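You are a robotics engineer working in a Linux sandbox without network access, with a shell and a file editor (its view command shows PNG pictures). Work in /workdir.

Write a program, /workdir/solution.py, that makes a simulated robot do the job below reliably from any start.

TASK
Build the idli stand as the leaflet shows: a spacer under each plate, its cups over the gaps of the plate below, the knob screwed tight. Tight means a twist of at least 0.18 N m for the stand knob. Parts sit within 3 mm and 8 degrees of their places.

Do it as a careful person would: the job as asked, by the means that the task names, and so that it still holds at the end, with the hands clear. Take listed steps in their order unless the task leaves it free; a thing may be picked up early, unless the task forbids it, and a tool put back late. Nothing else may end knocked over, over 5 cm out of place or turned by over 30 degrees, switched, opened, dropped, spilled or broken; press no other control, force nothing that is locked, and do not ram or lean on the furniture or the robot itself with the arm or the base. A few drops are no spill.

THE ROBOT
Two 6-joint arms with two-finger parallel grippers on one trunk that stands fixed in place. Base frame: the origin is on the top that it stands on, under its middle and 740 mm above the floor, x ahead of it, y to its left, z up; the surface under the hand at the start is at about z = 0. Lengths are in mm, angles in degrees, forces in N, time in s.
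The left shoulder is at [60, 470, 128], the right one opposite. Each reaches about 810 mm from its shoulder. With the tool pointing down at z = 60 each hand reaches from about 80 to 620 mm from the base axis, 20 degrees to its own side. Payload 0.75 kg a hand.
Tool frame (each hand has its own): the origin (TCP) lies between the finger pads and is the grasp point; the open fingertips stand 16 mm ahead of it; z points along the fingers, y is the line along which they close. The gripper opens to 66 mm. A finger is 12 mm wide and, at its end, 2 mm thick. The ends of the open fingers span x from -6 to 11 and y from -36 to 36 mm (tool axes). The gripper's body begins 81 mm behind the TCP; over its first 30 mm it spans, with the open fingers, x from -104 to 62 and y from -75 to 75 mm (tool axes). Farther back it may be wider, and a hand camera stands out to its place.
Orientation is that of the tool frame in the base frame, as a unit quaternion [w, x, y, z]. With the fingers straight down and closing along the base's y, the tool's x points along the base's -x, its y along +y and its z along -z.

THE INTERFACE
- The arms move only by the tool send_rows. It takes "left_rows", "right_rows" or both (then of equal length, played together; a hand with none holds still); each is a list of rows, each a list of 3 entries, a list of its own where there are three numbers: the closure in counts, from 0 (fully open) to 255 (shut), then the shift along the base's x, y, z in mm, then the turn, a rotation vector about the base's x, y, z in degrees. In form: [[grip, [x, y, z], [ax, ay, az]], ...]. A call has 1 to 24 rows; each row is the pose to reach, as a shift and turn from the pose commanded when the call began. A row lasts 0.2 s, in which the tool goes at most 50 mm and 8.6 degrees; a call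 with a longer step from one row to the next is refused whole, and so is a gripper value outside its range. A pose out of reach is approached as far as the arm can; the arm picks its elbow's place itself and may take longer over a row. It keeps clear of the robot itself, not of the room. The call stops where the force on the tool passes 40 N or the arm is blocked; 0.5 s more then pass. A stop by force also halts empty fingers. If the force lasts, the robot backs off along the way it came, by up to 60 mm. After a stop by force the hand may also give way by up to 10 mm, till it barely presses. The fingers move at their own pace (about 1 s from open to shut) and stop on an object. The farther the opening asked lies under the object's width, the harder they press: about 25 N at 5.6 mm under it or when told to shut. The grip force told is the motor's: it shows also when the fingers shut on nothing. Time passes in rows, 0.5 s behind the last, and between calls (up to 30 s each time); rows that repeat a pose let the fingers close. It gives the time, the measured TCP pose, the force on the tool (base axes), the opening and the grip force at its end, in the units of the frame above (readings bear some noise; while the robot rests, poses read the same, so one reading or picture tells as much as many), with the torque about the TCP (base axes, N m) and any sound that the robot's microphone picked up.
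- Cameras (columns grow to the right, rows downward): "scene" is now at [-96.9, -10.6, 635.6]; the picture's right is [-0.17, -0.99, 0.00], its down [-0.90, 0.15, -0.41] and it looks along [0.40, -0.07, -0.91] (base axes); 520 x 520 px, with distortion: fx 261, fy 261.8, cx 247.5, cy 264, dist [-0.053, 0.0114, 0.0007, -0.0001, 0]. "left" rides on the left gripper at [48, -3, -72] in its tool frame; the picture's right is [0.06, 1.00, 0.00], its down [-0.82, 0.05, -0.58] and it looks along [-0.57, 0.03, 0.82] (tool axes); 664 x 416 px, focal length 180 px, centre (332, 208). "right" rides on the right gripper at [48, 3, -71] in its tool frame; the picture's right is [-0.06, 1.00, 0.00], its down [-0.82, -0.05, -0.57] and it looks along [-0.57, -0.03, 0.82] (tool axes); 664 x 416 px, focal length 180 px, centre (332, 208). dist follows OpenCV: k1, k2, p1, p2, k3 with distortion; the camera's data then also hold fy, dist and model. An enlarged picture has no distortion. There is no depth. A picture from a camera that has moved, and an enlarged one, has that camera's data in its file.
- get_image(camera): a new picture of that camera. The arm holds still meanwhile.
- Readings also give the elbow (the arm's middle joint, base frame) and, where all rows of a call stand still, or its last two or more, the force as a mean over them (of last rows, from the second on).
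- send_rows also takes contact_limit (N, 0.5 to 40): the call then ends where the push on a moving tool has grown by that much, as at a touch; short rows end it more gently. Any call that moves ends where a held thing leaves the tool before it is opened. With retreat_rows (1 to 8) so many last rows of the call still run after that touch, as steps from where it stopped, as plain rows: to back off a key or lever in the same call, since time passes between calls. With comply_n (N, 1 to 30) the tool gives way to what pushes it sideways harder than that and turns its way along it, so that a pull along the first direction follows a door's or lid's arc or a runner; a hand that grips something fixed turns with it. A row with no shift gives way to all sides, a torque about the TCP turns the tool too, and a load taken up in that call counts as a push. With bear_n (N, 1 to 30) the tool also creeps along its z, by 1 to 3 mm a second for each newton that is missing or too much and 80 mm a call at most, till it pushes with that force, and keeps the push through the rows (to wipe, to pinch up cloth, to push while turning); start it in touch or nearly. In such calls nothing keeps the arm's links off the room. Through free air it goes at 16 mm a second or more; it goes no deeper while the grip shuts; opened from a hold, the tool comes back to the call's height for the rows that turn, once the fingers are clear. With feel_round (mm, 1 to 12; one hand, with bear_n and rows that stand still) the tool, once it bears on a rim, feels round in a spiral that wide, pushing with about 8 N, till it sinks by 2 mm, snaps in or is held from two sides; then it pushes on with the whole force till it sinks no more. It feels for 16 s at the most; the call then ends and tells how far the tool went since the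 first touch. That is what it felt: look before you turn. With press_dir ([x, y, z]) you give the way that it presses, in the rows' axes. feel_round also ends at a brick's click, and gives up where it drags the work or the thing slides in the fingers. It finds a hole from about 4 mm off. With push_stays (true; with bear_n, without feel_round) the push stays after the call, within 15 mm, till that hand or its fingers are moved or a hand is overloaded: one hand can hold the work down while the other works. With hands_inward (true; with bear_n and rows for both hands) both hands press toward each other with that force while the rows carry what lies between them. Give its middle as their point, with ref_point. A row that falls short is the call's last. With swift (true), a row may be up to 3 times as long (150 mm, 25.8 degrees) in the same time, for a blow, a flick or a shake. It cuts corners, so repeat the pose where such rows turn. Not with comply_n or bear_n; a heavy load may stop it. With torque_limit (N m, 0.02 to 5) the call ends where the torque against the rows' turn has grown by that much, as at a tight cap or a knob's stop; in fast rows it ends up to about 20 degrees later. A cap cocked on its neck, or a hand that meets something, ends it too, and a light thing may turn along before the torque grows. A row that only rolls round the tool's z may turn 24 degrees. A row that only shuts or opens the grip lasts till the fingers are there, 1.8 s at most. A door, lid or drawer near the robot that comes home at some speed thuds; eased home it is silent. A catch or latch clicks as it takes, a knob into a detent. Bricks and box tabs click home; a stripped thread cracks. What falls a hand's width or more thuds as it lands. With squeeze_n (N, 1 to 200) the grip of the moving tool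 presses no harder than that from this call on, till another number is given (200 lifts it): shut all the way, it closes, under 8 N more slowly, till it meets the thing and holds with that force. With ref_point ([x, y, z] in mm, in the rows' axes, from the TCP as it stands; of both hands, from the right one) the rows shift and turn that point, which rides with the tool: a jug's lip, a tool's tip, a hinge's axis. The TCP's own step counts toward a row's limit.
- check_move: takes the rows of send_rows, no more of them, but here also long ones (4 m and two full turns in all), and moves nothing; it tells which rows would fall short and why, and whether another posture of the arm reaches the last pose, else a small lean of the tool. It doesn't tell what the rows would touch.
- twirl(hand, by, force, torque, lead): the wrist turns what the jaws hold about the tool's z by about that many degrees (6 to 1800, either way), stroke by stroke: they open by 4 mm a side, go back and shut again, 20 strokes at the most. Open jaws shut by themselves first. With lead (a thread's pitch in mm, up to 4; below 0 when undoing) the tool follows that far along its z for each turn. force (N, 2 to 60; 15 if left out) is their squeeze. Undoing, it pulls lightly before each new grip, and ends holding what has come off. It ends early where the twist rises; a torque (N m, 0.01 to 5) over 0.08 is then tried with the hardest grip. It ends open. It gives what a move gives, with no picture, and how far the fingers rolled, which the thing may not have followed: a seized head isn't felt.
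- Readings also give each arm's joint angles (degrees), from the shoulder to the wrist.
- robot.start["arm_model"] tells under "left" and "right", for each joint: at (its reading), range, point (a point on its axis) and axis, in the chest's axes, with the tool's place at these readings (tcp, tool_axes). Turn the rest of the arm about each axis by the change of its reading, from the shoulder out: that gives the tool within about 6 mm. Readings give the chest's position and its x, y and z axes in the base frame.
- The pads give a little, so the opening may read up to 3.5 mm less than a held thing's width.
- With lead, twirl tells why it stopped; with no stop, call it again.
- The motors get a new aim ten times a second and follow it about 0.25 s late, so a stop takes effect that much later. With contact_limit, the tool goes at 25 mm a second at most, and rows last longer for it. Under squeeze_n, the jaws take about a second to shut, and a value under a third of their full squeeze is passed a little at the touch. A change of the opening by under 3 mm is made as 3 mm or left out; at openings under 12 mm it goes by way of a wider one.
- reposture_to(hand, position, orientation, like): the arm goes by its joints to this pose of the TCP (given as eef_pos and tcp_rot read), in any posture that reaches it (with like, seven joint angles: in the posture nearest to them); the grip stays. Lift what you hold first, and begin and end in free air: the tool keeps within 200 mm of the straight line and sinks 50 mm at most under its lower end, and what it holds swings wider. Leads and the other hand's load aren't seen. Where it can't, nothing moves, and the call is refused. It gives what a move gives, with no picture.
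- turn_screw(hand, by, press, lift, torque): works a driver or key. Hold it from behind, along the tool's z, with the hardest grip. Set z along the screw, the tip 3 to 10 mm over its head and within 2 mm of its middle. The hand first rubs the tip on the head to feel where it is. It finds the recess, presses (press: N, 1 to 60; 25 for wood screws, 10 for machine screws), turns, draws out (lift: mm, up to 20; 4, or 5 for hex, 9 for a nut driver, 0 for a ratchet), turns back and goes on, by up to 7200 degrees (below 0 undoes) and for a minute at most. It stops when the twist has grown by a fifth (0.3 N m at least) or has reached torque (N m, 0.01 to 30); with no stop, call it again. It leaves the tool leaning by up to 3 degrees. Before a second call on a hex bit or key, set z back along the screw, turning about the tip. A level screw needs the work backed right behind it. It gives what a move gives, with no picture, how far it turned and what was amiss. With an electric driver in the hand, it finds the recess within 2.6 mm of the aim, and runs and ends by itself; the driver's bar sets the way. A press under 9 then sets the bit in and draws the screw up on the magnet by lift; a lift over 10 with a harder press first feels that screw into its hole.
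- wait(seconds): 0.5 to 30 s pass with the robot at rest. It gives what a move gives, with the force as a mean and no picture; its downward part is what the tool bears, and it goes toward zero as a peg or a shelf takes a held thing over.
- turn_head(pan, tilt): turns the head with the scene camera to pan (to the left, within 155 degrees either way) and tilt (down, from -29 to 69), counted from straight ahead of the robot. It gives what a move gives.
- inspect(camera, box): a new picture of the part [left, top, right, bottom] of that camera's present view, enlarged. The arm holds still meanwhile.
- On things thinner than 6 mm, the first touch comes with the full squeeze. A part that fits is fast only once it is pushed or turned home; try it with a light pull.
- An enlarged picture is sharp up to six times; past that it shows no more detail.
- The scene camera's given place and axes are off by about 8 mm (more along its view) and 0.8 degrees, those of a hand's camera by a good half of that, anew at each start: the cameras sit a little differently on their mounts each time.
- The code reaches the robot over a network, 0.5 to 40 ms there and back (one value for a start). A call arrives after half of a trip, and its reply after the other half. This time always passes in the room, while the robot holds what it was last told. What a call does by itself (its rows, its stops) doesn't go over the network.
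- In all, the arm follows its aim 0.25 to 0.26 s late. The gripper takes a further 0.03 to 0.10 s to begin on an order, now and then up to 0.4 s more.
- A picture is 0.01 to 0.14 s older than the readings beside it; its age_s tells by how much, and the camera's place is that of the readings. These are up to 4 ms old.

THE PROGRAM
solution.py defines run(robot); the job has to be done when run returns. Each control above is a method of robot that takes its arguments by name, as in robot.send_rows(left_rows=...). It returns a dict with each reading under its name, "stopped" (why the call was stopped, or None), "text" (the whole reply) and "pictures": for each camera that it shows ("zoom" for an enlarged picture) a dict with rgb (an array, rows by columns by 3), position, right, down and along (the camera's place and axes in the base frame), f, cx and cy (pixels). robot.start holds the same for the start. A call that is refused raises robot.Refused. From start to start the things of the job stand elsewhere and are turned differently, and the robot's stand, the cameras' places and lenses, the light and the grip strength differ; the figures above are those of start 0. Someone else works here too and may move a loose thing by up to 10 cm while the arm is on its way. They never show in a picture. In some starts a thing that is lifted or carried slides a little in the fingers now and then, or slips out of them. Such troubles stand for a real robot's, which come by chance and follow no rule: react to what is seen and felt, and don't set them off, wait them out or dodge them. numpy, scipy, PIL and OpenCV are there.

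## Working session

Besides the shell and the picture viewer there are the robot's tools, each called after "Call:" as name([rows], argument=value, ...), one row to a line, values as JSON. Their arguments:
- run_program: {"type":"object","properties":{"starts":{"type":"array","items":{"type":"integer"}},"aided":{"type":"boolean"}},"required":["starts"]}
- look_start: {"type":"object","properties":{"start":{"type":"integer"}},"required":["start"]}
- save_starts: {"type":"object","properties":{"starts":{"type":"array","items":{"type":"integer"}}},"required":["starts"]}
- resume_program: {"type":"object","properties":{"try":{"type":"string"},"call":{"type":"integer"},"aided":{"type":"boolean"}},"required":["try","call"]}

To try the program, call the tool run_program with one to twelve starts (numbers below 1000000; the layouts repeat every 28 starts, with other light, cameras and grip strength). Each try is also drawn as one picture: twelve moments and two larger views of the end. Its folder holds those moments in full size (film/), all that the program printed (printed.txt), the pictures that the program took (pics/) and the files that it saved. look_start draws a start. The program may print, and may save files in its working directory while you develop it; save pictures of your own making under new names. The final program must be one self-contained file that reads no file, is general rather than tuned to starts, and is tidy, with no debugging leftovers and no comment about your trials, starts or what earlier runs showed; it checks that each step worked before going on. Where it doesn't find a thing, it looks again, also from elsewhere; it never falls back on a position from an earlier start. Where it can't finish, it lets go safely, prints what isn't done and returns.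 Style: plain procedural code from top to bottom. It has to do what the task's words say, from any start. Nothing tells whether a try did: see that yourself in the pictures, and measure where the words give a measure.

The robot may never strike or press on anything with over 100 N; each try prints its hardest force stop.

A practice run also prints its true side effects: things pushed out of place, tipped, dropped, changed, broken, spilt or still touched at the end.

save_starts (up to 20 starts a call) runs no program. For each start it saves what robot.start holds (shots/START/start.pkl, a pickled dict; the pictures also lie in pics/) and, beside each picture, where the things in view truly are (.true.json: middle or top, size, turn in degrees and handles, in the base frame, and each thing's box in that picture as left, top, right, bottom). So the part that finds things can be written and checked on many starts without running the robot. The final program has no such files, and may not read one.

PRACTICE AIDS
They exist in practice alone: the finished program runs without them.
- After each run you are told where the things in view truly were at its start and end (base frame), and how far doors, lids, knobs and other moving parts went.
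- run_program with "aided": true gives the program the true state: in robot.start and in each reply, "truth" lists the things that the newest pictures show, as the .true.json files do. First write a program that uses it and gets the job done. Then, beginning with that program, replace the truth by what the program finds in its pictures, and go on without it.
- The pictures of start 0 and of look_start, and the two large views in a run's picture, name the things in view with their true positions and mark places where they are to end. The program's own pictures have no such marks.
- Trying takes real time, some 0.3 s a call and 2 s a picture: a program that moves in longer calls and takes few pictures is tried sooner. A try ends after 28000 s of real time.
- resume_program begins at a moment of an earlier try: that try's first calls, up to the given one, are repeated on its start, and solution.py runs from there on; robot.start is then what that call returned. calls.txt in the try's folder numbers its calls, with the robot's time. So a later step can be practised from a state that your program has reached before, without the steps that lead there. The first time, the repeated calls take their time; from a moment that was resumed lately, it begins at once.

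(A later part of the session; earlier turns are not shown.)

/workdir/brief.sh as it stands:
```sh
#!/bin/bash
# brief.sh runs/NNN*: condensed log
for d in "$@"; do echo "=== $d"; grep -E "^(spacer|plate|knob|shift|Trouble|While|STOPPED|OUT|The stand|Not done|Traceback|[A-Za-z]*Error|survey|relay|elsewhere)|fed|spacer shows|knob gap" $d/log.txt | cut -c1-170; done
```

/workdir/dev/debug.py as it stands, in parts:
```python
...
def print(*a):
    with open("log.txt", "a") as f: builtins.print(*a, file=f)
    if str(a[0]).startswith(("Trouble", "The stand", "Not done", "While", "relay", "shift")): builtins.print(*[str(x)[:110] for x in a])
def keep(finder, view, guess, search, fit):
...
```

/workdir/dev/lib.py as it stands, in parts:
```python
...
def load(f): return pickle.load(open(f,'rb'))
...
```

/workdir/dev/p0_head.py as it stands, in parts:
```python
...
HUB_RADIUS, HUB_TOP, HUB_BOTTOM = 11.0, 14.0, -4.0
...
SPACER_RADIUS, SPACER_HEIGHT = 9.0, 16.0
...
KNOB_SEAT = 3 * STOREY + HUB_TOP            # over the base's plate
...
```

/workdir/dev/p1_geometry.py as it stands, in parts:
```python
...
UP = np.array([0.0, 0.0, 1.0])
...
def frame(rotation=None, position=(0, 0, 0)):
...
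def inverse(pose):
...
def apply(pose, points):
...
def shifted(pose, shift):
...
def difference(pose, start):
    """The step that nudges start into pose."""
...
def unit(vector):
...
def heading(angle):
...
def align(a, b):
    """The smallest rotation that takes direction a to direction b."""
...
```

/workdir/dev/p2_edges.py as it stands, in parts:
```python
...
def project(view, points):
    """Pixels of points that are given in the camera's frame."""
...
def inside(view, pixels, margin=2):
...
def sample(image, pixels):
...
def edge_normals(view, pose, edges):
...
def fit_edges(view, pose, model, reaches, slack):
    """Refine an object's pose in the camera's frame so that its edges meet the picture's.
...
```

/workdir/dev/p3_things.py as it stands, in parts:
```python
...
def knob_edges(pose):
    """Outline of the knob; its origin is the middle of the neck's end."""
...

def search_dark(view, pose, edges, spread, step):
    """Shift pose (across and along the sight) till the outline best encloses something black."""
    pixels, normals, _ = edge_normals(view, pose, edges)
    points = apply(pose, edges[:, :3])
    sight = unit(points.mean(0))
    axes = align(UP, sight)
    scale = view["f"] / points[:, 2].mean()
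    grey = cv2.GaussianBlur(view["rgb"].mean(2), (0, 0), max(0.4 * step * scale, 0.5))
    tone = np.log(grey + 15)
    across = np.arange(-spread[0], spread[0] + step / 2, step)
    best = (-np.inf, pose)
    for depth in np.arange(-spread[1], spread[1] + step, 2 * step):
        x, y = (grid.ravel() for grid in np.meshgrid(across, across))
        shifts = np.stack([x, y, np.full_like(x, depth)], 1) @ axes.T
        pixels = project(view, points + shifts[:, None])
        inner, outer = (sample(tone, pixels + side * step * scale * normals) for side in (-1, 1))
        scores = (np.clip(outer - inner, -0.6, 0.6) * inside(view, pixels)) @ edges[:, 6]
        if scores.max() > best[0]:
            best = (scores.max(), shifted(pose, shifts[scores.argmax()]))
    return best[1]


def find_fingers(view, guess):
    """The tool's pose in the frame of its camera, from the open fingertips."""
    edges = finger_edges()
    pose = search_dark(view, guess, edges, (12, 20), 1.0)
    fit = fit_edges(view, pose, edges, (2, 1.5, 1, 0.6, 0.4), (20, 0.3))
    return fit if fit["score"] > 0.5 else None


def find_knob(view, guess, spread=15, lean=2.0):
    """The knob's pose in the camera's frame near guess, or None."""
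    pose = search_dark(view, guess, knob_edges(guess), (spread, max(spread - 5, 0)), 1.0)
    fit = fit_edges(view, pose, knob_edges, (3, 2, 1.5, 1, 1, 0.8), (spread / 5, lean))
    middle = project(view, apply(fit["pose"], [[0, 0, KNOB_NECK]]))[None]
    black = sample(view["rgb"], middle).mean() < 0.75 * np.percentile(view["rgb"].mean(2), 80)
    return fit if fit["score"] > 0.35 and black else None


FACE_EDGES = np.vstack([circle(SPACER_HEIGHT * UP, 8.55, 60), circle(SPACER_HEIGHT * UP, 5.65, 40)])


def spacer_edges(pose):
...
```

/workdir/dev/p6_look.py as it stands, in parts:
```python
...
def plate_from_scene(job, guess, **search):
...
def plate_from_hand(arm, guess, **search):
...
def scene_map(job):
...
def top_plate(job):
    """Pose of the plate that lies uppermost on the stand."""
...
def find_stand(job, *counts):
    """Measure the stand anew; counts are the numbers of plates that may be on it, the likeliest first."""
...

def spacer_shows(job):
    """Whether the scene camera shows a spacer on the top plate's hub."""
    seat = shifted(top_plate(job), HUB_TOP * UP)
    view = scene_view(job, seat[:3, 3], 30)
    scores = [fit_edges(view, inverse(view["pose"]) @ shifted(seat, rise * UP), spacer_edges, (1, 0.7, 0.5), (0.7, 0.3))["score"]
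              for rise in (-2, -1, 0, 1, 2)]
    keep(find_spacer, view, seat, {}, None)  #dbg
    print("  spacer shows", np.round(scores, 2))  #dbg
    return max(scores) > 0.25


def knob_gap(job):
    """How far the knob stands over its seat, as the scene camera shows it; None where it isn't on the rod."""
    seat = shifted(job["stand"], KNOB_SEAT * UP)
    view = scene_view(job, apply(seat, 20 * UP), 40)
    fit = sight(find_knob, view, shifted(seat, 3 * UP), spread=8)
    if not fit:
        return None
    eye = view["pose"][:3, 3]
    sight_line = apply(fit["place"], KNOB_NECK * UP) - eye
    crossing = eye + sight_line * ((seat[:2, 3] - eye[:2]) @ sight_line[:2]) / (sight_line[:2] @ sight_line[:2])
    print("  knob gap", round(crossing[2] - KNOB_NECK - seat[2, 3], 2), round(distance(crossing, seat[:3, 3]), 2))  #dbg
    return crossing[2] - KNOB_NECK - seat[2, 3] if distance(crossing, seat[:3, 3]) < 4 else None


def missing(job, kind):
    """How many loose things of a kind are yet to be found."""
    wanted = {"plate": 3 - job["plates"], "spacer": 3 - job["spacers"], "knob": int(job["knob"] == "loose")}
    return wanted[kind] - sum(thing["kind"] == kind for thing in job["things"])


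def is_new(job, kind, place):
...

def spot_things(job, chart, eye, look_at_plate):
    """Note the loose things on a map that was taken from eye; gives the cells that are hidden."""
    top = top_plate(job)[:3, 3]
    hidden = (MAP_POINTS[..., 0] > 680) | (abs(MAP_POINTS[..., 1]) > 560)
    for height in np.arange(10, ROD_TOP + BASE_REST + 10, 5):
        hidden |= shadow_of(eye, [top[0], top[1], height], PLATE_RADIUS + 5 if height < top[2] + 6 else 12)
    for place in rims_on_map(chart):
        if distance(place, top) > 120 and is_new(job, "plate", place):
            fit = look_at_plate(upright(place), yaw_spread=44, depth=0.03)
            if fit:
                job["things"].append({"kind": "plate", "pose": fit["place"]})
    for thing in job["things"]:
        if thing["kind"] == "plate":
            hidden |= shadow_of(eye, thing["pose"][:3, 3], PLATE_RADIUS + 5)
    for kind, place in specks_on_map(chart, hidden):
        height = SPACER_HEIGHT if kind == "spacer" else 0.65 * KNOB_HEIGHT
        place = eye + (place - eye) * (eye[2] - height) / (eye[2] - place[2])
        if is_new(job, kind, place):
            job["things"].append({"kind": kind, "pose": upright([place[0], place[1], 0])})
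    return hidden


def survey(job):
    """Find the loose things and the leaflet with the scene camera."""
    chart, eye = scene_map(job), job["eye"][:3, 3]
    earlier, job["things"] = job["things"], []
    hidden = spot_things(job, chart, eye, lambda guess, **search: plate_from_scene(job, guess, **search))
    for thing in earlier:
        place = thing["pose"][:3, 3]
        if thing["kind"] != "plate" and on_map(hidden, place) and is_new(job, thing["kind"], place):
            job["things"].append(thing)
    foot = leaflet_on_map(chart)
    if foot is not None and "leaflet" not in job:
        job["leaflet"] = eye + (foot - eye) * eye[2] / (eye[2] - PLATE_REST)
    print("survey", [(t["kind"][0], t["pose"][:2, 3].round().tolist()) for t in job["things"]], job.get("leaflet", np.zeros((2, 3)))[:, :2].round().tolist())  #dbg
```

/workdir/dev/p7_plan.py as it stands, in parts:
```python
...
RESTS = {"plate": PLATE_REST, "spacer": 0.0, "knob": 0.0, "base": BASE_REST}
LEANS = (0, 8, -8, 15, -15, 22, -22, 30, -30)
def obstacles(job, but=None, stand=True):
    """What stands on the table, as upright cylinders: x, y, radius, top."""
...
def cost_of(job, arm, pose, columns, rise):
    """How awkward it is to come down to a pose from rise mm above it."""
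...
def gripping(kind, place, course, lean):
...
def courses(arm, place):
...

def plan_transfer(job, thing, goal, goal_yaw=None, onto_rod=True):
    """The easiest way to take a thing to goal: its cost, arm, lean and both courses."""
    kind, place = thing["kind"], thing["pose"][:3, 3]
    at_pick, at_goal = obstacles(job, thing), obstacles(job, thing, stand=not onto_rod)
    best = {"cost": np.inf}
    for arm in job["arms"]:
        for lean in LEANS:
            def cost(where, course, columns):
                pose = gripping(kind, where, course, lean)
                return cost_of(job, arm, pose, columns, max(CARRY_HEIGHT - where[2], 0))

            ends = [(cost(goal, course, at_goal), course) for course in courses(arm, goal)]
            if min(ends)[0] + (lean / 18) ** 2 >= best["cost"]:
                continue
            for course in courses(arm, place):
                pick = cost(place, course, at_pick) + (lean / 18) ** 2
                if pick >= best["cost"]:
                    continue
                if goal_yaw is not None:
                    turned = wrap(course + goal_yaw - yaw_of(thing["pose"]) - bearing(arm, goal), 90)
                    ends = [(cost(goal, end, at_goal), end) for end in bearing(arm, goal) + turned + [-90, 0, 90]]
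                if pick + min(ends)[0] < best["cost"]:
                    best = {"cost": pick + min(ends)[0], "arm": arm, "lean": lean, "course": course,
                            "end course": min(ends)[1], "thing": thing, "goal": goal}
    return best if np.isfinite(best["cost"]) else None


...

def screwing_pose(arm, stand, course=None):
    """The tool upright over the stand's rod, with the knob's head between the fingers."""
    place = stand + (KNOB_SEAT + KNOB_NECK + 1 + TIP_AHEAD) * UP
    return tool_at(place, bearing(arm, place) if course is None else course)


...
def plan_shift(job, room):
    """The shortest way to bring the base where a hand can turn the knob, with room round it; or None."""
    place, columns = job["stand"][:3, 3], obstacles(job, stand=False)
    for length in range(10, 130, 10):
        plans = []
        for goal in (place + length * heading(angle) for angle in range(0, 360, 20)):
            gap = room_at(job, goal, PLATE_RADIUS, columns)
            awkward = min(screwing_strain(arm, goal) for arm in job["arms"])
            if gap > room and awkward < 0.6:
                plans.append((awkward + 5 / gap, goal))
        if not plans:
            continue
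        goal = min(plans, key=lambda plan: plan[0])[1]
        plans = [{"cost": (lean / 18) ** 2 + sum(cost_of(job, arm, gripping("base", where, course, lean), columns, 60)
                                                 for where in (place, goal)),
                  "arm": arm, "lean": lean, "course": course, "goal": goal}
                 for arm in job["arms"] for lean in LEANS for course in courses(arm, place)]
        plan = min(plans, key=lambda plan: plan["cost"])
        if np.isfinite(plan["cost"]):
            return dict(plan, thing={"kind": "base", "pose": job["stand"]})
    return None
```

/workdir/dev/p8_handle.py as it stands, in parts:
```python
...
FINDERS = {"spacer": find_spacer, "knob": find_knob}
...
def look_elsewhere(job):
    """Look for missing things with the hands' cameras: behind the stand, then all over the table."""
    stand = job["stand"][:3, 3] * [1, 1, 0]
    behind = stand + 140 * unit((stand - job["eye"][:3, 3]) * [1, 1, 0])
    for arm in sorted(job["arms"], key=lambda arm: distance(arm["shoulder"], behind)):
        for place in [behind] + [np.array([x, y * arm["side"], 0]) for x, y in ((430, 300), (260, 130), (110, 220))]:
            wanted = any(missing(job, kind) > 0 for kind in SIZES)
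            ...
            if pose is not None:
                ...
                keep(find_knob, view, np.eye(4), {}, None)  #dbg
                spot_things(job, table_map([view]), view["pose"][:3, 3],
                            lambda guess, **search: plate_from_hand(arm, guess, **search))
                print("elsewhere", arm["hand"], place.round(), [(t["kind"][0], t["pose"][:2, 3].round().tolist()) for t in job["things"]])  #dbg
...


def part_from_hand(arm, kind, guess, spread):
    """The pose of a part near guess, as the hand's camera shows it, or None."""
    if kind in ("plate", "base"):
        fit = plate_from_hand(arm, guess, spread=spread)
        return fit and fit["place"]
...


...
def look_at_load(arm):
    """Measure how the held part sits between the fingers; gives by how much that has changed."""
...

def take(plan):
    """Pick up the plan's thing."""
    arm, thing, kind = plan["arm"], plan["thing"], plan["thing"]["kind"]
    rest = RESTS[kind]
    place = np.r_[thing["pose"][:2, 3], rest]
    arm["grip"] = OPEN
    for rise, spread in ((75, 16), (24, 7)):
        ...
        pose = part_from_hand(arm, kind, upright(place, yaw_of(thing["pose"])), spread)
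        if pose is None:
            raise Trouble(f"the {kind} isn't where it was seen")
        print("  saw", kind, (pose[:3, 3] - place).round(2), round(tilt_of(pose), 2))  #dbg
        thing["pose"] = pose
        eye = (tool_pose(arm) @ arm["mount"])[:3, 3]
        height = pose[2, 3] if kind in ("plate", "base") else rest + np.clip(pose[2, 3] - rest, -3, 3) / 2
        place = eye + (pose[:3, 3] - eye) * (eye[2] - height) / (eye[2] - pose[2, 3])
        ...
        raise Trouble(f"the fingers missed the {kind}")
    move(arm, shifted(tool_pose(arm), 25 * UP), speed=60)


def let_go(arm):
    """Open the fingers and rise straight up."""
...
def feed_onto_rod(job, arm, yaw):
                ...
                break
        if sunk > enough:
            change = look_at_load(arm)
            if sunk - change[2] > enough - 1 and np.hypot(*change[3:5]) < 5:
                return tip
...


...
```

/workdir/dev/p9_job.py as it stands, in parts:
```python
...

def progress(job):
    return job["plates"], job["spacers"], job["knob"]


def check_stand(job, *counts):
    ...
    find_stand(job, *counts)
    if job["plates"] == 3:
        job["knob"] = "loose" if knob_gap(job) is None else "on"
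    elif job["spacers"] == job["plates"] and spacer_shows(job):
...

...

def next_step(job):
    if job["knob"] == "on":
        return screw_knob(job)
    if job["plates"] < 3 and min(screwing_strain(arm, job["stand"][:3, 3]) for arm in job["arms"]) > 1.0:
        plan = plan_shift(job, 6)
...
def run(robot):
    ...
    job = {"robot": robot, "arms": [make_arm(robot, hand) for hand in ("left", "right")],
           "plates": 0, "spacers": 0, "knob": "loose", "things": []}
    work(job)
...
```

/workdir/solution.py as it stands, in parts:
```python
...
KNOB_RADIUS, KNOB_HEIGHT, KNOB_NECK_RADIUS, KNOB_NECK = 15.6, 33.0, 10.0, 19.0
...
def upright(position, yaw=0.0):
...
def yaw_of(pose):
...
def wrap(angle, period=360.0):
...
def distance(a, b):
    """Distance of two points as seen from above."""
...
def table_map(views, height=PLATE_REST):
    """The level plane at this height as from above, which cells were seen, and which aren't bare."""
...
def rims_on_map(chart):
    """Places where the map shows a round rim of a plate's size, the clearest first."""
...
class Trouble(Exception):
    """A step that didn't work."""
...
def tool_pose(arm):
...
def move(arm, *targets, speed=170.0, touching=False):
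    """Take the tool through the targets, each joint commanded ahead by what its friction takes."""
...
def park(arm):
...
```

View /tmp/a.png

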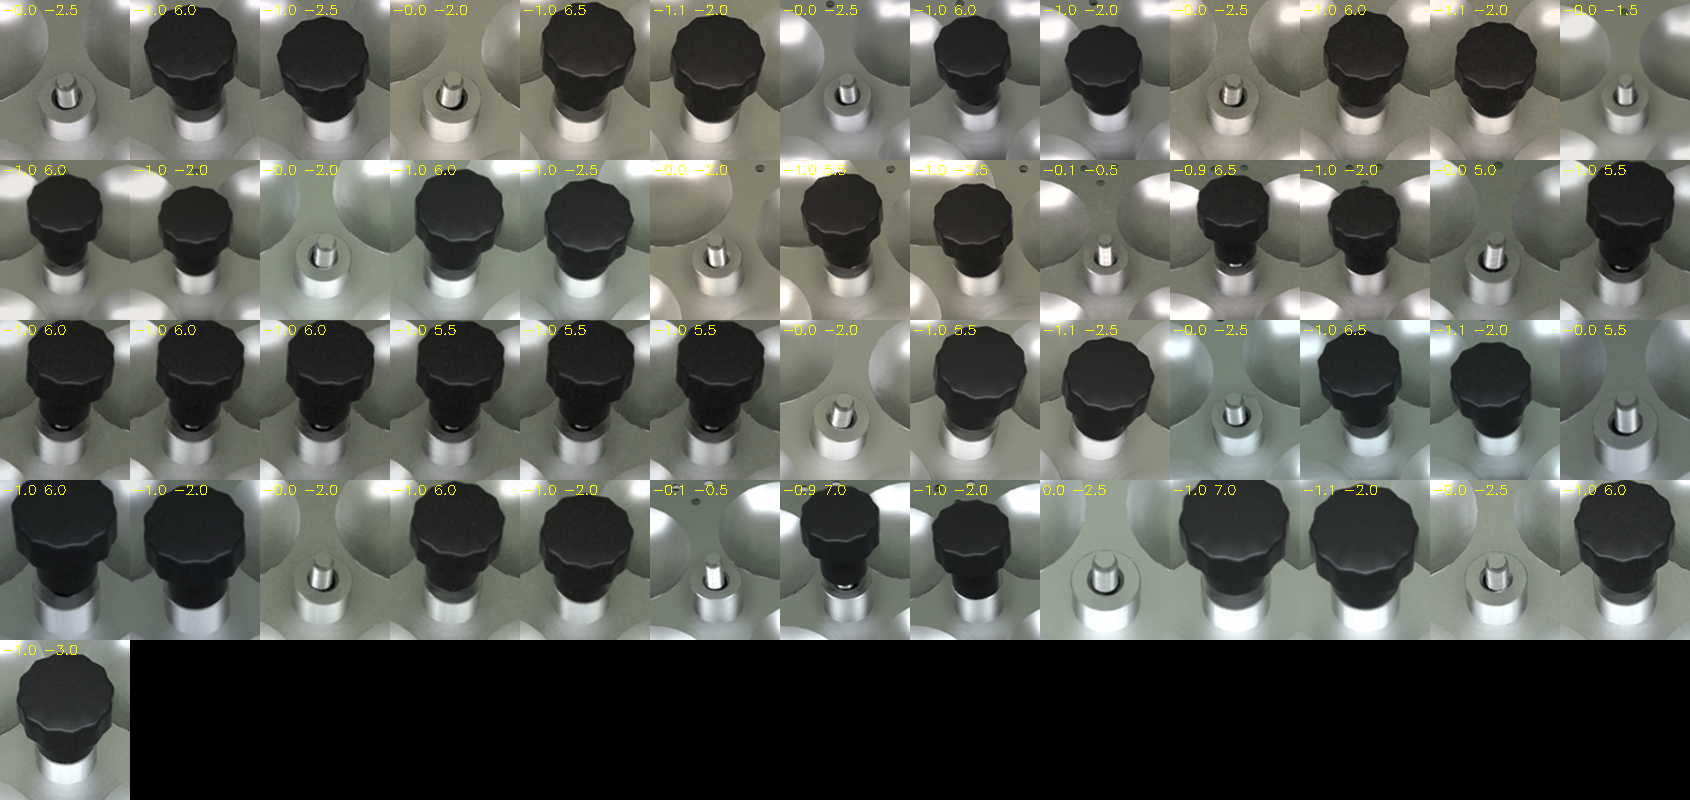

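```bash
cd /workdir; cp -r dev /tmp/dev_bak2; python3 - <<'EOF'
import re
def sub(path, old, new):
    s=open(path).read(); assert s.count(old)==1,(path,old[:60],s.count(old)); open(path,'w').write(s.replace(old,new))
s=open('dev/p3_things.py').read()
a=s.index('def search_dark'); b=s.index('def find_fingers')
s=s[:a]+'''def outline_contrast(view, pose, edges, shifts):
    """For each shift of the pose, how much darker the picture is inside the outline than outside."""
    _, normals, _ = edge_normals(view, pose, edges)
    points = apply(pose, edges[:, :3])
    scale = view["f"] / points[:, 2].mean()
    tone = np.log(cv2.GaussianBlur(view["rgb"].mean(2), (0, 0), max(0.4 * scale, 0.5)) + 15)
    pixels = project(view, points + shifts[:, None])
    inner, outer = (sample(tone, pixels + side * scale * normals) for side in (-1, 1))
    return (np.clip(outer - inner, -0.6, 0.6) * inside(view, pixels)) @ edges[:, 6] / edges[:, 6].sum()


def search_dark(view, pose, edges, across, along):
    """Shift pose, across and along the sight, till the outline best encloses something black."""
    axes = align(UP, unit(apply(pose, edges[:, :3]).mean(0)))
    shifts = np.mgrid[-across:across + 1, -across:across + 1, -along:along + 1:2].reshape(3, -1).T @ axes.T
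    return shifted(pose, shifts[outline_contrast(view, pose, edges, shifts).argmax()])


'''+s[b:]
s=s.replace('search_dark(view, guess, edges, (12, 20), 1.0)','search_dark(view, guess, edges, 12, 20)')
s=s.replace('search_dark(view, guess, knob_edges(guess), (spread, max(spread - 5, 0)), 1.0)','search_dark(view, guess, knob_edges(guess), spread, max(spread - 5, 0))')
s=s.rstrip('\n')+'''


def bore_contrast(view, pose):
    """How clearly the dark gap between the rod and a bore shows at a pose in the camera's frame."""
    tone = np.log(view["rgb"].mean(2) + 10)
    x, y, _ = inverse(pose)[:3, 3]
    outward = np.array([heading(np.degrees(np.arctan2(y, x)) + angle) for angle in range(-120, 121, 10)])
    shifts = np.mgrid[-1.5:2:0.5, -1.5:2:0.5, 0:1].reshape(3, -1, 1).transpose(1, 2, 0)
    face, gap = (np.min([sample(tone, project(view, apply(pose, radius * outward + shifts))) for radius in radii], 0)
                 for radii in ((6.8, 7.6), (3.8, 4.4, 5.0)))
    return np.clip(face - gap, -0.3, 0.6).mean(1).max()
'''
open('dev/p3_things.py','w').write(s)

s=open('dev/p6_look.py').read()
a=s.index('def spacer_shows'); b=s.index('def missing')
s=s[:a]+'''def spacer_shows(job):
    """Whether the rod comes out of a spacer rather than out of the top plate's bare hub."""
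    seat = shifted(top_plate(job), HUB_TOP * UP)
    view = scene_view(job, seat[:3, 3], 30)
    hub, spacer = (bore_contrast(view, inverse(view["pose"]) @ shifted(seat, rise * UP))
                   for rise in (0, SPACER_HEIGHT))
    keep(find_spacer, view, seat, {}, None)  #dbg
    print("  spacer shows", round(hub, 2), round(spacer, 2))  #dbg
    return spacer > hub


def knob_gap(job):
    """How far the knob stands over its seat, or None where it isn't on the rod."""
    seat = shifted(job["stand"], KNOB_SEAT * UP)
    view = scene_view(job, apply(seat, 20 * UP), 40)
    pose = inverse(view["pose"]) @ seat
    gaps, sides = np.mgrid[-6:14:0.5, -2:3].reshape(2, -1, 1)
    shifts = gaps * pose[:3, 2] + sides * unit(np.cross(pose[:3, 3], pose[:3, 2]))
    contrasts = outline_contrast(view, pose, knob_edges(pose), shifts)
    keep(find_knob, view, seat, {"gap": 1}, None)  #dbg
    print("  knob gap", gaps[contrasts.argmax(), 0], contrasts.max().round(2))  #dbg
    return gaps[contrasts.argmax(), 0] if contrasts.max() > 0.25 else None


'''+s[b:]
open('dev/p6_look.py','w').write(s)
EOF
cat > /tmp/kn.py <<'EOF'
exec(open('/workdir/dev/lib.py').read())
keep=lambda *a:0
P=print
out=[]
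for f in sorted(glob.glob('runs/0[12]*/k*_knob.pkl')):
    d=load(f)
    if d['search']!={'spread':8}: continue
    v=d['view']; v['rgb']=v['rgb'].astype(np.float32)
    scene_view=lambda *a:v
    print=lambda *a:out.append(a[1:])
    knob_gap({'stand':shifted(d['guess'],-(3+KNOB_SEAT)*UP)})
P(sorted((float(b),float(a)) for a,b in out))
out=[]
for f,sc in load('/tmp/sp_items.pkl'):
    d=load(f); v=d['view']; v['rgb']=v['rgb'].astype(np.float32)
    spacer_shows({'stand':shifted(d['guess'],-HUB_TOP*UP),'plates':0})
P(np.sort([b-a for a,b in out]))
# finder regression
n=0;bad=0
t=time.time()
for f in sorted(glob.glob('runs/021*/k*_knob.pkl')):
    d=load(f)
    if d['search'].get('spread') in (None,8): continue
    v=d['view']; v['rgb']=v['rgb'].astype(np.float32)
    fit=find_knob(v,inverse(v['pose'])@d['guess'],**d['search']); n+=1
    if bool(fit)!=bool(d['fit']) or (fit and abs(difference(fit['pose'],d['fit']['pose'])).max()>0.3): P(f,fit and fit['score'],d['fit'] and d['fit']['score'])
    elif fit and fit['score']<0.45: P('low',f,d['search'],round(fit['score'],2))
P(n,time.time()-t)
EOF
python3 /tmp/kn.py
```

```text
[(0.09, -0.5), (0.09, 5.0), (0.1, -1.5), (0.1, -0.5), (0.11, -3.0), (0.11, -3.0), (0.11, -2.0), (0.11, -2.0), (0.12, -2.5), (0.12, -2.5), (0.12, -2.0), (0.12, -2.0), (0.12, -2.0), (0.12, 5.0), (0.13, -2.5), (0.13, -2.0), (0.41, 7.0), (0.44, 5.5), (0.44, 5.5), (0.44, 5.5), (0.44, 5.5), (0.44, 5.5), (0.44, 5.5), (0.44, 5.5), (0.44, 6.5), (0.45, 6.0), (0.45, 6.0), (0.45, 6.5), (0.46, 6.0), (0.47, 5.5), (0.47, 5.5), (0.47, 6.0), (0.47, 6.0), (0.47, 6.0), (0.48, 5.5), (0.49, 6.0), (0.49, 6.5), (0.5, 6.0), (0.52, -2.0), (0.52, -2.0), (0.52, -1.5), (0.52, -1.5), (0.53, -2.0), (0.53, -2.0), (0.53, -1.5), (0.54, -2.5), (0.54, -2.5), (0.54, -2.5), (0.54, -2.5),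 (0.54, -2.0), (0.54, -2.0), (0.54, -2.0), (0.55, -1.5)]
[-0.63 -0.61 -0.58 -0.57 -0.56 -0.54 -0.54 -0.53 -0.52 -0.52 -0.52 -0.52 -0.52 -0.52 -0.51 -0.51 -0.51 -0.5  -0.5  -0.49 -0.49 -0.48 -0.48 -0.47 -0.47 -0.47 -0.47 -0.47
 -0.47 -0.47 -0.46 -0.46 -0.46 -0.46 -0.46 -0.46 -0.45 -0.45 -0.45 -0.45 -0.44 -0.44 -0.42 -0.41 -0.41 -0.41 -0.35  0.    0.    0.    0.01  0.01  0.01  0.39  0.43  0.43
  0.44  0.47  0.48  0.5   0.5   0.5   0.52  0.52  0.53  0.53  0.53  0.53  0.54  0.54  0.54  0.55  0.55  0.56  0.56  0.56  0.56  0.57  0.57  0.57  0.58  0.58  0.59  0.59
  0.59  0.59  0.59  0.59  0.59  0.6   0.6   0.6   0.6   0.6   0.61  0.61  0.61  0.61  0.62  0.63  0.64  0.65  0.65  0.66  0.66  0.68]
low runs/021_start2/k082_knob.pkl {'spread': 5} 0.38
low runs/021_start29/k079_knob.pkl {'spread': 5} 0.36
low runs/021_start29/k081_knob.pkl {'spread': 5} 0.38
low runs/021_start8/k076_knob.pkl {'spread': 5} 0.41
47 3.5710744857788086
```

```bash
cd /workdir; python3 show.py /tmp/a.png 3 0.8 runs/021_start29/k079_knob.pkl runs/021_start29/k081_knob.pkl runs/021_start8/k076_knob.pkl runs/021_start10/k074_knob.pkl runs/021_start2/k129_knob.pkl runs/021_start2/k134_knob.pkl; grep -h -A1 "_knob (" runs/021*/log.txt | grep -A1 -B1 "held knob" | grep -v '^--' | paste - - | cut -c1-130 | head -30
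```

```text
     k074_knob (0.49, None)	  held knob 30.2 [-0.67 -0.39  0.72  0.26  0.41  0.  ]
     k076_knob (0.5, None)	  held knob 30.2 [-0.09  0.32  0.23 -0.14  0.35 -0.  ]
     k074_knob (0.6, None)	  held knob 30.2 [ 1.24  0.    0.85  0.58  0.39 -0.  ]
     k076_knob (0.58, None)	  held knob 30.2 [-0.01  0.1   0.01  0.41 -0.09 -0.  ]
     k083_knob (0.56, None)	  held knob 30.1 [ 0.98 -0.36  0.76 -0.25 -0.64 -0.  ]
     k085_knob (0.55, None)	  held knob 30.1 [ 0.14 -0.06 -0.24  0.11 -0.34  0.  ]
     k080_knob (0.57, None)	  held knob 30.4 [-0.38 -0.48  0.24 -0.75 -0.34 -0.  ]
     k082_knob (0.38, None)	  held knob 30.4 [-0.04  0.06 -0.64 -0.24 -0.06  0.  ]
     k074_knob (0.51, None)	  held knob 30.2 [ 0.71  0.82 -0.8  -0.27 -0.14  0.  ]
     k076_knob (0.52, None)	  held knob 30.2 [ 0.01 -0.02 -0.22 -0.12  0.26 -0.  ]
     k079_knob (0.36, None)	  held knob 30.2 [ 0.35 -0.79  0.35 -0.05 -0.02 -0.  ]
     k081_knob (0.38, None)	  held knob 30.2 [-0.2   0.35 -0.13  0.84  0.35  0.  ]
     k074_knob (0.49, None)	  held knob 30.2 [-0.05 -0.38 -0.76  0.33  0.3  -0.  ]
     k076_knob (0.55, None)	  held knob 30.2 [ 0.07 -0.38 -0.21  0.43  0.65 -0.01]
     k074_knob (0.59, None)	  held knob 30.4 [ 0.32 -0.51 -0.05 -0.71 -0.2   0.  ]
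     k076_knob (0.53, None)	  held knob 30.4 [-0.08 -0.08  0.03 -0.51  0.02  0.  ]
     k080_knob (0.59, None)	  held knob 30.1 [ 0.11  0.36 -0.27 -0.72 -0.05 -0.  ]
     k082_knob (0.47, None)	  held knob 30.1 [-2.02  1.94 -1.85  0.47 -0.37  0.01]
     k074_knob (0.51, None)	  held knob 30.4 [ 0.65 -0.6  -0.01 -0.83  0.2   0.  ]
     k076_knob (0.41, None)	  held knob 30.4 [-0.15 -0.31 -0.18 -1.    0.25 -0.  ]
     k080_knob (0.49, None)	  held knob 30.2 [-0.15 -1.49  0.87 -1.   -0.22  0.  ]
     k083_knob (0.51, None)	  held knob 30.2 [ 1.7   5.66  3.47  0.18 -0.52  0.  ]
```

View /tmp/a.png

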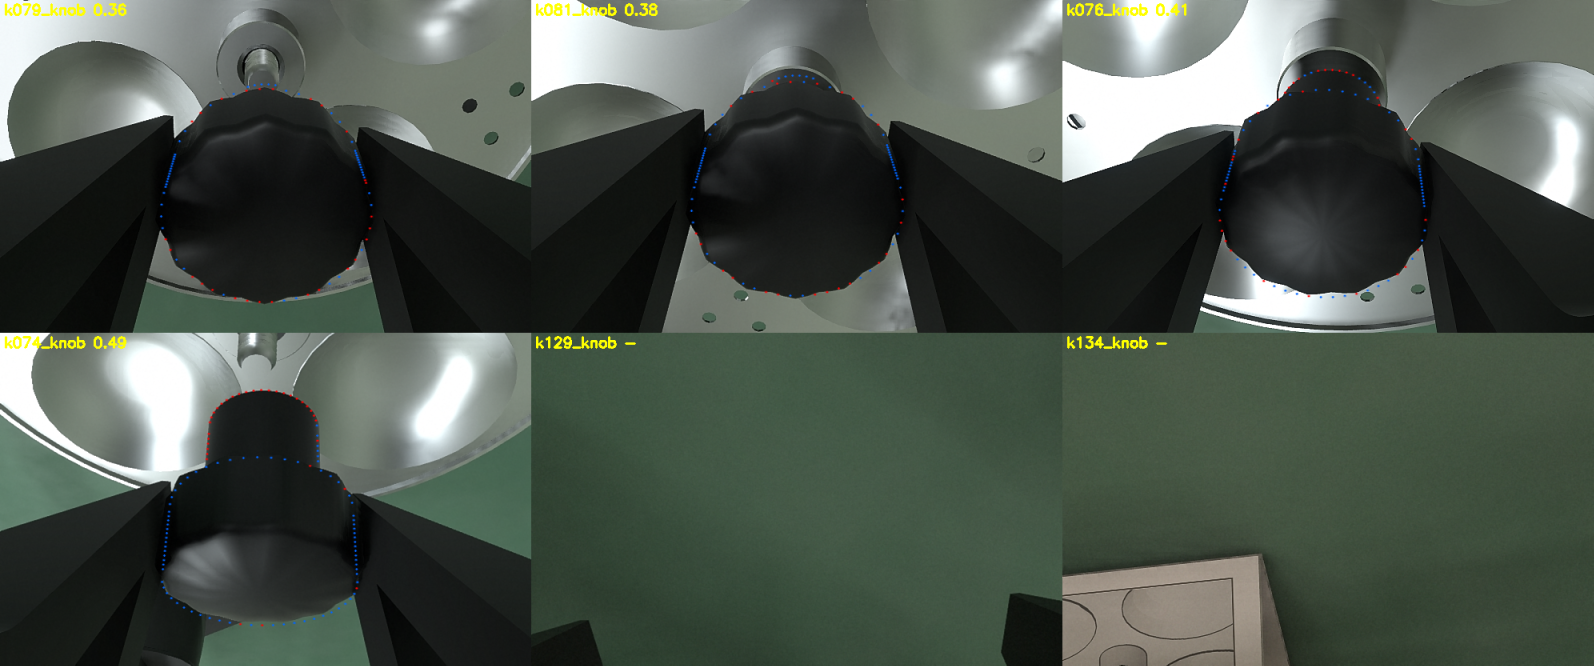

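```bash
cd /workdir; sed -n '/^knob /,/knob gap/p' runs/021_start9/log.txt | cut -c1-120; python3 show.py /tmp/a.png 3 0.8 runs/021_start9/k080_knob.pkl runs/021_start9/k082_knob.pkl runs/021_start9/k083_knob.pkl runs/021_start7/k080_knob.pkl runs/021_start7/k082_knob.pkl
cat > /tmp/kn2.py <<'EOF'
exec(open('/workdir/dev/lib.py').read())
r=[]
for f in sorted(glob.glob('runs/02*/k*_knob.pkl')):
    d=load(f)
    if d['search'].get('spread') in (None,8): continue
    v=d['view']; v['rgb']=v['rgb'].astype(np.float32); spread=d['search']['spread']; guess=inverse(v['pose'])@d['guess']
    pose = search_dark(v, guess, knob_edges(guess), spread, max(spread - 5, 0))
    fit = fit_edges(v, pose, knob_edges, (3, 2, 1.5, 1, 1, 0.8), (spread / 5, 2))
    r.append((round(float(outline_contrast(v,fit['pose'],knob_edges(fit['pose']),np.zeros((1,3)))[0]),2),round(fit['score'],2),spread))
print(sorted(r))
EOF
python3 /tmp/kn2.py
```

```text
knob left 8 -35 -104 0.6 t 216.9 call 202
     k078_knob (0.48, None)
  saw knob [ 0.55 -0.17 -1.  ] 0.12
     k079_knob (0.58, None)
  saw knob [ 1.59 -0.4  -1.92] 0.86
     k080_knob (0.49, None)
  held knob 30.2 [-0.15 -1.49  0.87 -1.   -0.22  0.  ]
     k081_plate (0.48, 6)
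  rod [-0.16 -0.16  0.12] 0.2 6 0.48
  fed 9 [ 0.93  0.68  7.49  0.23 -0.08  0.1 ]
     k082_knob None
     k083_knob (0.51, None)
  held knob 30.2 [ 1.7   5.66  3.47  0.18 -0.52  0.  ]
  down [-0.43 -1.18 -7.55  0.52  0.22  0.03]
     k084_plate (0.74, 12)
  stand [190.1  13.1 132.2] 48.0 0.11 12 0.74
     k085_knob (0.61, None)
  knob gap 5.78 0.41
[(0.0, 0.2, 16), (0.04, 0.22, 16), (0.32, 0.57, 7), (0.33, 0.31, 5), (0.34, 0.41, 5), (0.34, 0.46, 5), (0.35, 0.5, 5), (0.36, 0.6, 16), (0.37, 0.48, 16), (0.37, 0.57, 5), (0.37, 0.59, 5), (0.38, 0.49, 5), (0.38, 0.53, 5), (0.39, 0.47, 5), (0.39, 0.54, 5), (0.39, 0.55, 5), (0.39, 0.57, 5), (0.39, 0.58, 5), (0.39, 0.6, 5), (0.4, 0.38, 5), (0.4, 0.49, 16), (0.4, 0.56, 5), (0.4, 0.6, 5), (0.41, 0.51, 14), (0.41, 0.52, 5), (0.41, 0.59, 16), (0.42, 0.38, 5), (0.42, 0.52, 7), (0.42, 0.54, 5), (0.43, 0.36, 5), (0.43, 0.49, 16), (0.43, 0.51, 5), (0.43, 0.51, 16), (0.43, 0.59, 5), (0.43, 0.62, 7), (0.43, 0.66, 7), (0.44, 0.49, 5), (0.44, 0.53, 7), (0.45, 0.51, 7), (0.45, 0.55, 7), (0.45, 0.61, 16), (0.46, 0.46, 16), (0.46, 0.48, 16), (0.46, 0.54, 5), (0.47, 0.47, 16), (0.47, 0.48, 16), (0.47, 0.49, 16), (0.47, 0.51, 5), (0.47, 0.54, 5), (0.47, 0.55, 7), (0.47, 0.56, 7), (0.47, 0.59, 5), (0.47, 0.61, 16), (0.48, 0.46, 16), (0.48, 0.49, 5), (0.48, 0.55, 5), (0.48, 0.6, 7), (0.49, 0.63, 16), (0.5, 0.58, 7), (0.5, 0.59, 7), (0.5, 0.65, 7), (0.53, 0.45, 7), (0.53, 0.46, 7)]
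```

View /tmp/a.png

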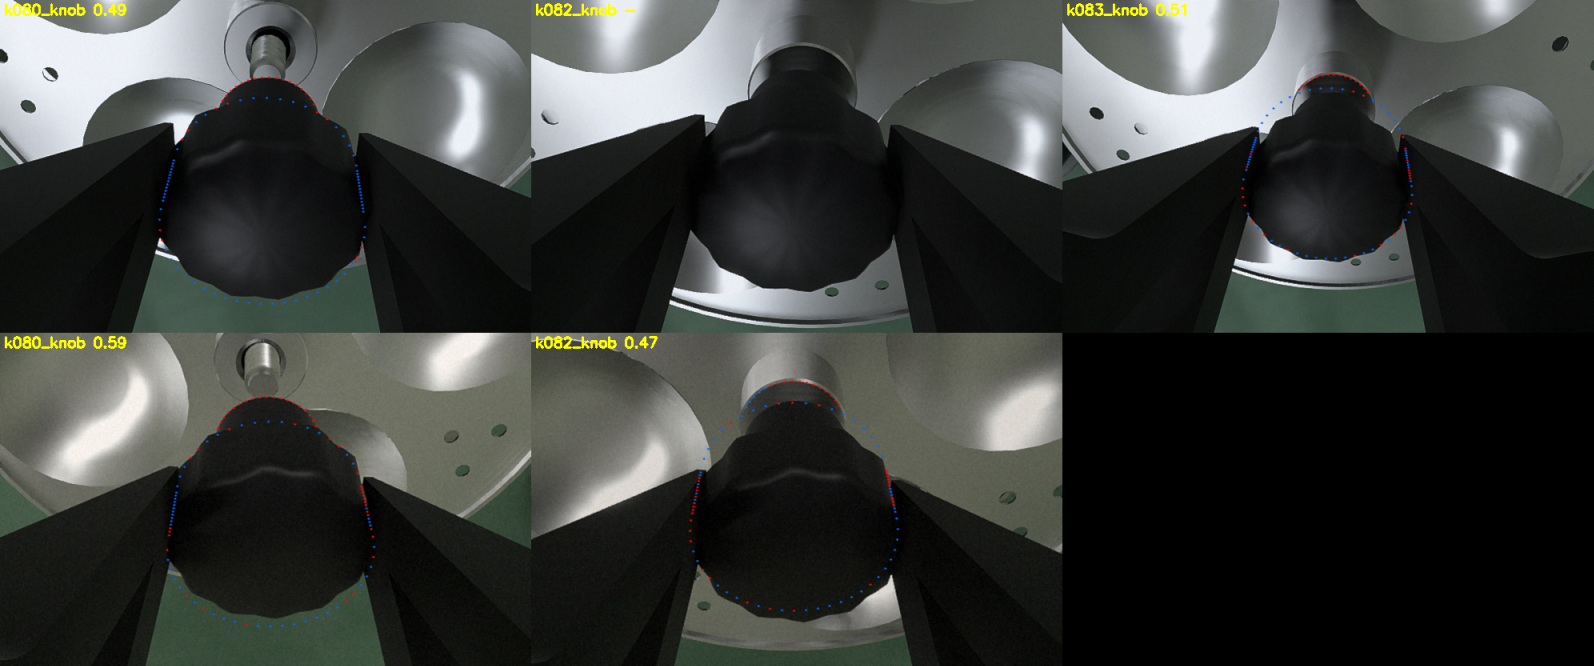

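```bash
cd /workdir; cat > /tmp/ed.py <<'EOF'
def sub(path, old, new):
    path='/workdir/dev/'+path
    s=open(path).read(); assert s.count(old)==1,(path,old[:60],s.count(old)); open(path,'w').write(s.replace(old,new))
def between(path, a, b, new):
    path='/workdir/dev/'+path
    s=open(path).read(); i=s.index(a); j=s.index(b,i) if b else len(s); open(path,'w').write(s[:i]+new+s[j:])
EOF
python3 - <<'EOF'
exec(open('/tmp/ed.py').read())
between('p3_things.py','    middle = project(view, apply(fit["pose"], [[0, 0, KNOB_NECK]]))','\n\nFACE_EDGES','''    contrast = outline_contrast(view, fit["pose"], knob_edges(fit["pose"]), np.zeros((1, 3)))[0]
    return fit if contrast > 0.25 else None
''')
sub('p6_look.py','def spot_things(job, chart, eye, look_at_plate):\n    """Note the loose things on a map that was taken from eye; gives the cells that are hidden."""',
 'def spot_things(job, chart, eye, confirm):\n    """Note the loose things on a map that was taken from eye; gives the cells that are hidden.\n\n    confirm(kind, guess) looks closer and gives the thing\'s pose, or None where it isn\'t one.\n    """')
between('p6_look.py','    for place in rims_on_map(chart):\n        if distance(place, top) > 120','    for thing in job["things"]:\n        if thing["kind"] == "plate":','''
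    def note(kind, place):
        pose = confirm(kind, upright(place)) if is_new(job, kind, place) else None
        if pose is not None and is_new(job, kind, pose[:3, 3]):
            job["things"].append({"kind": kind, "pose": pose})

    for place in rims_on_map(chart):
        if distance(place, top) > 120:
            note("plate", place)
''')
between('p6_look.py','        place = eye + (place - eye) * (eye[2] - height) / (eye[2] - place[2])\n','    return hidden','''        note(kind, eye + (place - eye) * (eye[2] - height) / (eye[2] - place[2]) - height * UP)
''')
between('p6_look.py','    chart, eye = scene_map(job), job["eye"][:3, 3]','    for thing in earlier','''    def confirm(kind, guess):
        if kind == "plate":
            fit = plate_from_scene(job, guess, yaw_spread=44, depth=0.03)
            return fit and fit["place"]
        return guess if all(distance(guess[:3, 3], place) > 12 for place in job["empty places"]) else None

    chart, eye = scene_map(job), job["eye"][:3, 3]
    earlier, job["things"] = job["things"], []
    hidden = spot_things(job, chart, eye, confirm)
''')
sub('p8_handle.py','''                spot_things(job, table_map([view]), view["pose"][:3, 3],
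                            lambda guess, **search: plate_from_hand(arm, guess, **search))''','''                spot_things(job, table_map([view]), view["pose"][:3, 3],
                            lambda kind, guess: part_from_hand(arm, kind, guess, 14, yaw_spread=44))''')
sub('p8_handle.py','def part_from_hand(arm, kind, guess, spread):','def part_from_hand(arm, kind, guess, spread, yaw_spread=12):')
sub('p8_handle.py','fit = plate_from_hand(arm, guess, spread=spread)','fit = plate_from_hand(arm, guess, spread=spread, yaw_spread=yaw_spread)')
sub('p8_handle.py','def take(plan):','def take(job, plan):')
sub('p8_handle.py','''        if pose is None:
            raise Trouble(f"the {kind} isn't where it was seen")''','''        if pose is None:
            job["empty places"].append(place)
            raise Trouble(f"the {kind} isn't where it was seen")''')
sub('p8_handle.py','''    rest = RESTS[kind]
    place = np.r_[thing["pose"][:2, 3], rest]
''','''    place = thing["pose"][:3, 3] * ([1, 1, 0] if kind in FINDERS else 1)
''')
sub('p8_handle.py','''height = pose[2, 3] if kind in ("plate", "base") else rest + np.clip(pose[2, 3] - rest, -3, 3) / 2''','''height = np.clip(pose[2, 3], -3, 3) / 2 if kind in FINDERS else pose[2, 3]''')
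sub('p8_handle.py','''        if sunk > enough:
            change = look_at_load(arm)
''','''        if sunk > enough:
            change = np.zeros(6) if arm["load"]["kind"] == "knob" else look_at_load(arm)
''')
s=open('dev/p9_job.py').read().replace('take(plan)','take(job, plan)').replace('"things": []}','"things": [], "empty places": [], "askew": 0.0}')
open('dev/p9_job.py','w').write(s)
between('p9_job.py','def progress(job)','    if job["plates"] == 3:\n        job["knob"]','''def straighten_plate(job):
    """Lift the top plate a little on the rod and turn it so that its cups lie over the gaps."""
    thing, askew = {"kind": "plate", "pose": top_plate(job)}, job["askew"]
    place, columns = thing["pose"][:3, 3], obstacles(job, stand=False)
    plan = easiest_grip(job, thing, columns, [(place, 0), (place, -askew)])
    if not plan:
        raise Trouble("neither hand can turn the top plate")
    print("straighten", round(askew, 1), plan["arm"]["hand"], plan["lean"], round(plan["course"]), round(plan["cost"], 1))  #dbg
    arm = plan["arm"]
    take(job, plan, 6)
    target = upright(arm["load"]["home"][:3, 3], yaw_of(arm["load"]["home"]) - askew) @ inverse(arm["load"]["held"])
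    move(arm, shifted(target, 6 * UP), target, speed=40, touching=True)
    let_go(arm)
    park(arm)
    check_stand(job, job["plates"])


def progress(job):
    return job["plates"], job["spacers"], job["knob"]


def check_stand(job, *counts):
    """See where the stand is and what is on it."""
    before, plates = job["stand"], job["plates"]
    find_stand(job, *counts)
    if distance(before[:3, 3], job["stand"][:3, 3]) < 8 and (job["plates"] > plates or job["askew"]):
        askew = wrap(job["askew"] + yaw_of(job["stand"]) - yaw_of(before), 90)
        job["askew"] = askew if abs(askew) > 4.5 else 0.0
        print("  askew", round(askew, 1))  #dbg
''')
sub('p9_job.py','''def next_step(job):
''','''def next_step(job):
    if job["askew"]:
        return straighten_plate(job)
''')
sub('p8_handle.py','def take(job, plan):','def take(job, plan, lift=25):')
sub('p8_handle.py','shifted(tool_pose(arm), 25 * UP), speed=60)','shifted(tool_pose(arm), lift * UP), speed=60)')
between('p7_plan.py','\n\n\ndef screwing_pose','def screwing_pose','\n\n')
between('p7_plan.py','        plans = [{"cost": (lean / 18)',None,'''        plan = easiest_grip(job, {"kind": "base", "pose": job["stand"]}, columns, [(place, 0), (goal, 0)])
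        if plan:
            return dict(plan, goal=goal)
    return None
''')
sub('p7_plan.py','def plan_transfer(','''def easiest_grip(job, thing, columns, stops):
    """The easiest grip on a thing that is to pass these stops (place, turn), or None."""
    plans = [{"arm": arm, "lean": lean, "course": course, "thing": thing}
             for arm in job["arms"] for lean in LEANS for course in courses(arm, stops[0][0])]
    for plan in plans:
        poses = [gripping(thing["kind"], place, plan["course"] + angle, plan["lean"]) for place, angle in stops]
        plan["cost"] = (plan["lean"] / 18) ** 2 + sum(cost_of(job, plan["arm"], pose, columns, 60) for pose in poses)
    best = min(plans, key=lambda plan: plan["cost"])
    return best if np.isfinite(best["cost"]) else None


def plan_transfer(''')
EOF
sed -i 's/"relay", "shift"))/"relay", "shift", "straighten"))/' dev/debug.py; sed -i 's/survey|relay|elsewhere)|fed/survey|relay|elsewhere|straighten)|askew|fed/' brief.sh
cat > dev/x6.py <<'EOF'
_slide_home = slide_home
def slide_home(job, arm, tip, yaw):
    if arm["load"]["kind"] == "plate":
        yaw += (12, -20, 9)[job["plates"]]
    _slide_home(job, arm, tip, yaw)
EOF
python3 build.py dev/x6.py; sed -n '/^def spot_things/,/^# ---/p' solution.py | head -70
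```

```text
1665 lines
def spot_things(job, chart, eye, confirm):
    """Note the loose things on a map that was taken from eye; gives the cells that are hidden.

    confirm(kind, guess) looks closer and gives the thing's pose, or None where it isn't one.
    """
    top = top_plate(job)[:3, 3]
    hidden = (MAP_POINTS[..., 0] > 680) | (abs(MAP_POINTS[..., 1]) > 560)
    for height in np.arange(10, ROD_TOP + BASE_REST + 10, 5):
        hidden |= shadow_of(eye, [top[0], top[1], height], PLATE_RADIUS + 5 if height < top[2] + 6 else 12)

    def note(kind, place):
        pose = confirm(kind, upright(place)) if is_new(job, kind, place) else None
        if pose is not None and is_new(job, kind, pose[:3, 3]):
            job["things"].append({"kind": kind, "pose": pose})

    for place in rims_on_map(chart):
        if distance(place, top) > 120:
            note("plate", place)
    for thing in job["things"]:
        if thing["kind"] == "plate":
            hidden |= shadow_of(eye, thing["pose"][:3, 3], PLATE_RADIUS + 5)
    for kind, place in specks_on_map(chart, hidden):
        height = SPACER_HEIGHT if kind == "spacer" else 0.65 * KNOB_HEIGHT
        note(kind, eye + (place - eye) * (eye[2] - height) / (eye[2] - place[2]) - height * UP)
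    return hidden


def survey(job):
    """Find the loose things and the leaflet with the scene camera."""
    def confirm(kind, guess):
        if kind == "plate":
            fit = plate_from_scene(job, guess, yaw_spread=44, depth=0.03)
            return fit and fit["place"]
        return guess if all(distance(guess[:3, 3], place) > 12 for place in job["empty places"]) else None

    chart, eye = scene_map(job), job["eye"][:3, 3]
    earlier, job["things"] = job["things"], []
    hidden = spot_things(job, chart, eye, confirm)
    for thing in earlier:
        place = thing["pose"][:3, 3]
        if thing["kind"] != "plate" and on_map(hidden, place) and is_new(job, thing["kind"], place):
            job["things"].append(thing)
    foot = leaflet_on_map(chart)
    if foot is not None and "leaflet" not in job:
        job["leaflet"] = eye + (foot - eye) * eye[2] / (eye[2] - PLATE_REST)
    print("survey", [(t["kind"][0], t["pose"][:2, 3].round().tolist()) for t in job["things"]], job.get("leaflet", np.zeros((2, 3)))[:, :2].round().tolist())  #dbg


# ---------------------------------------------------------------- choosing how to reach
```

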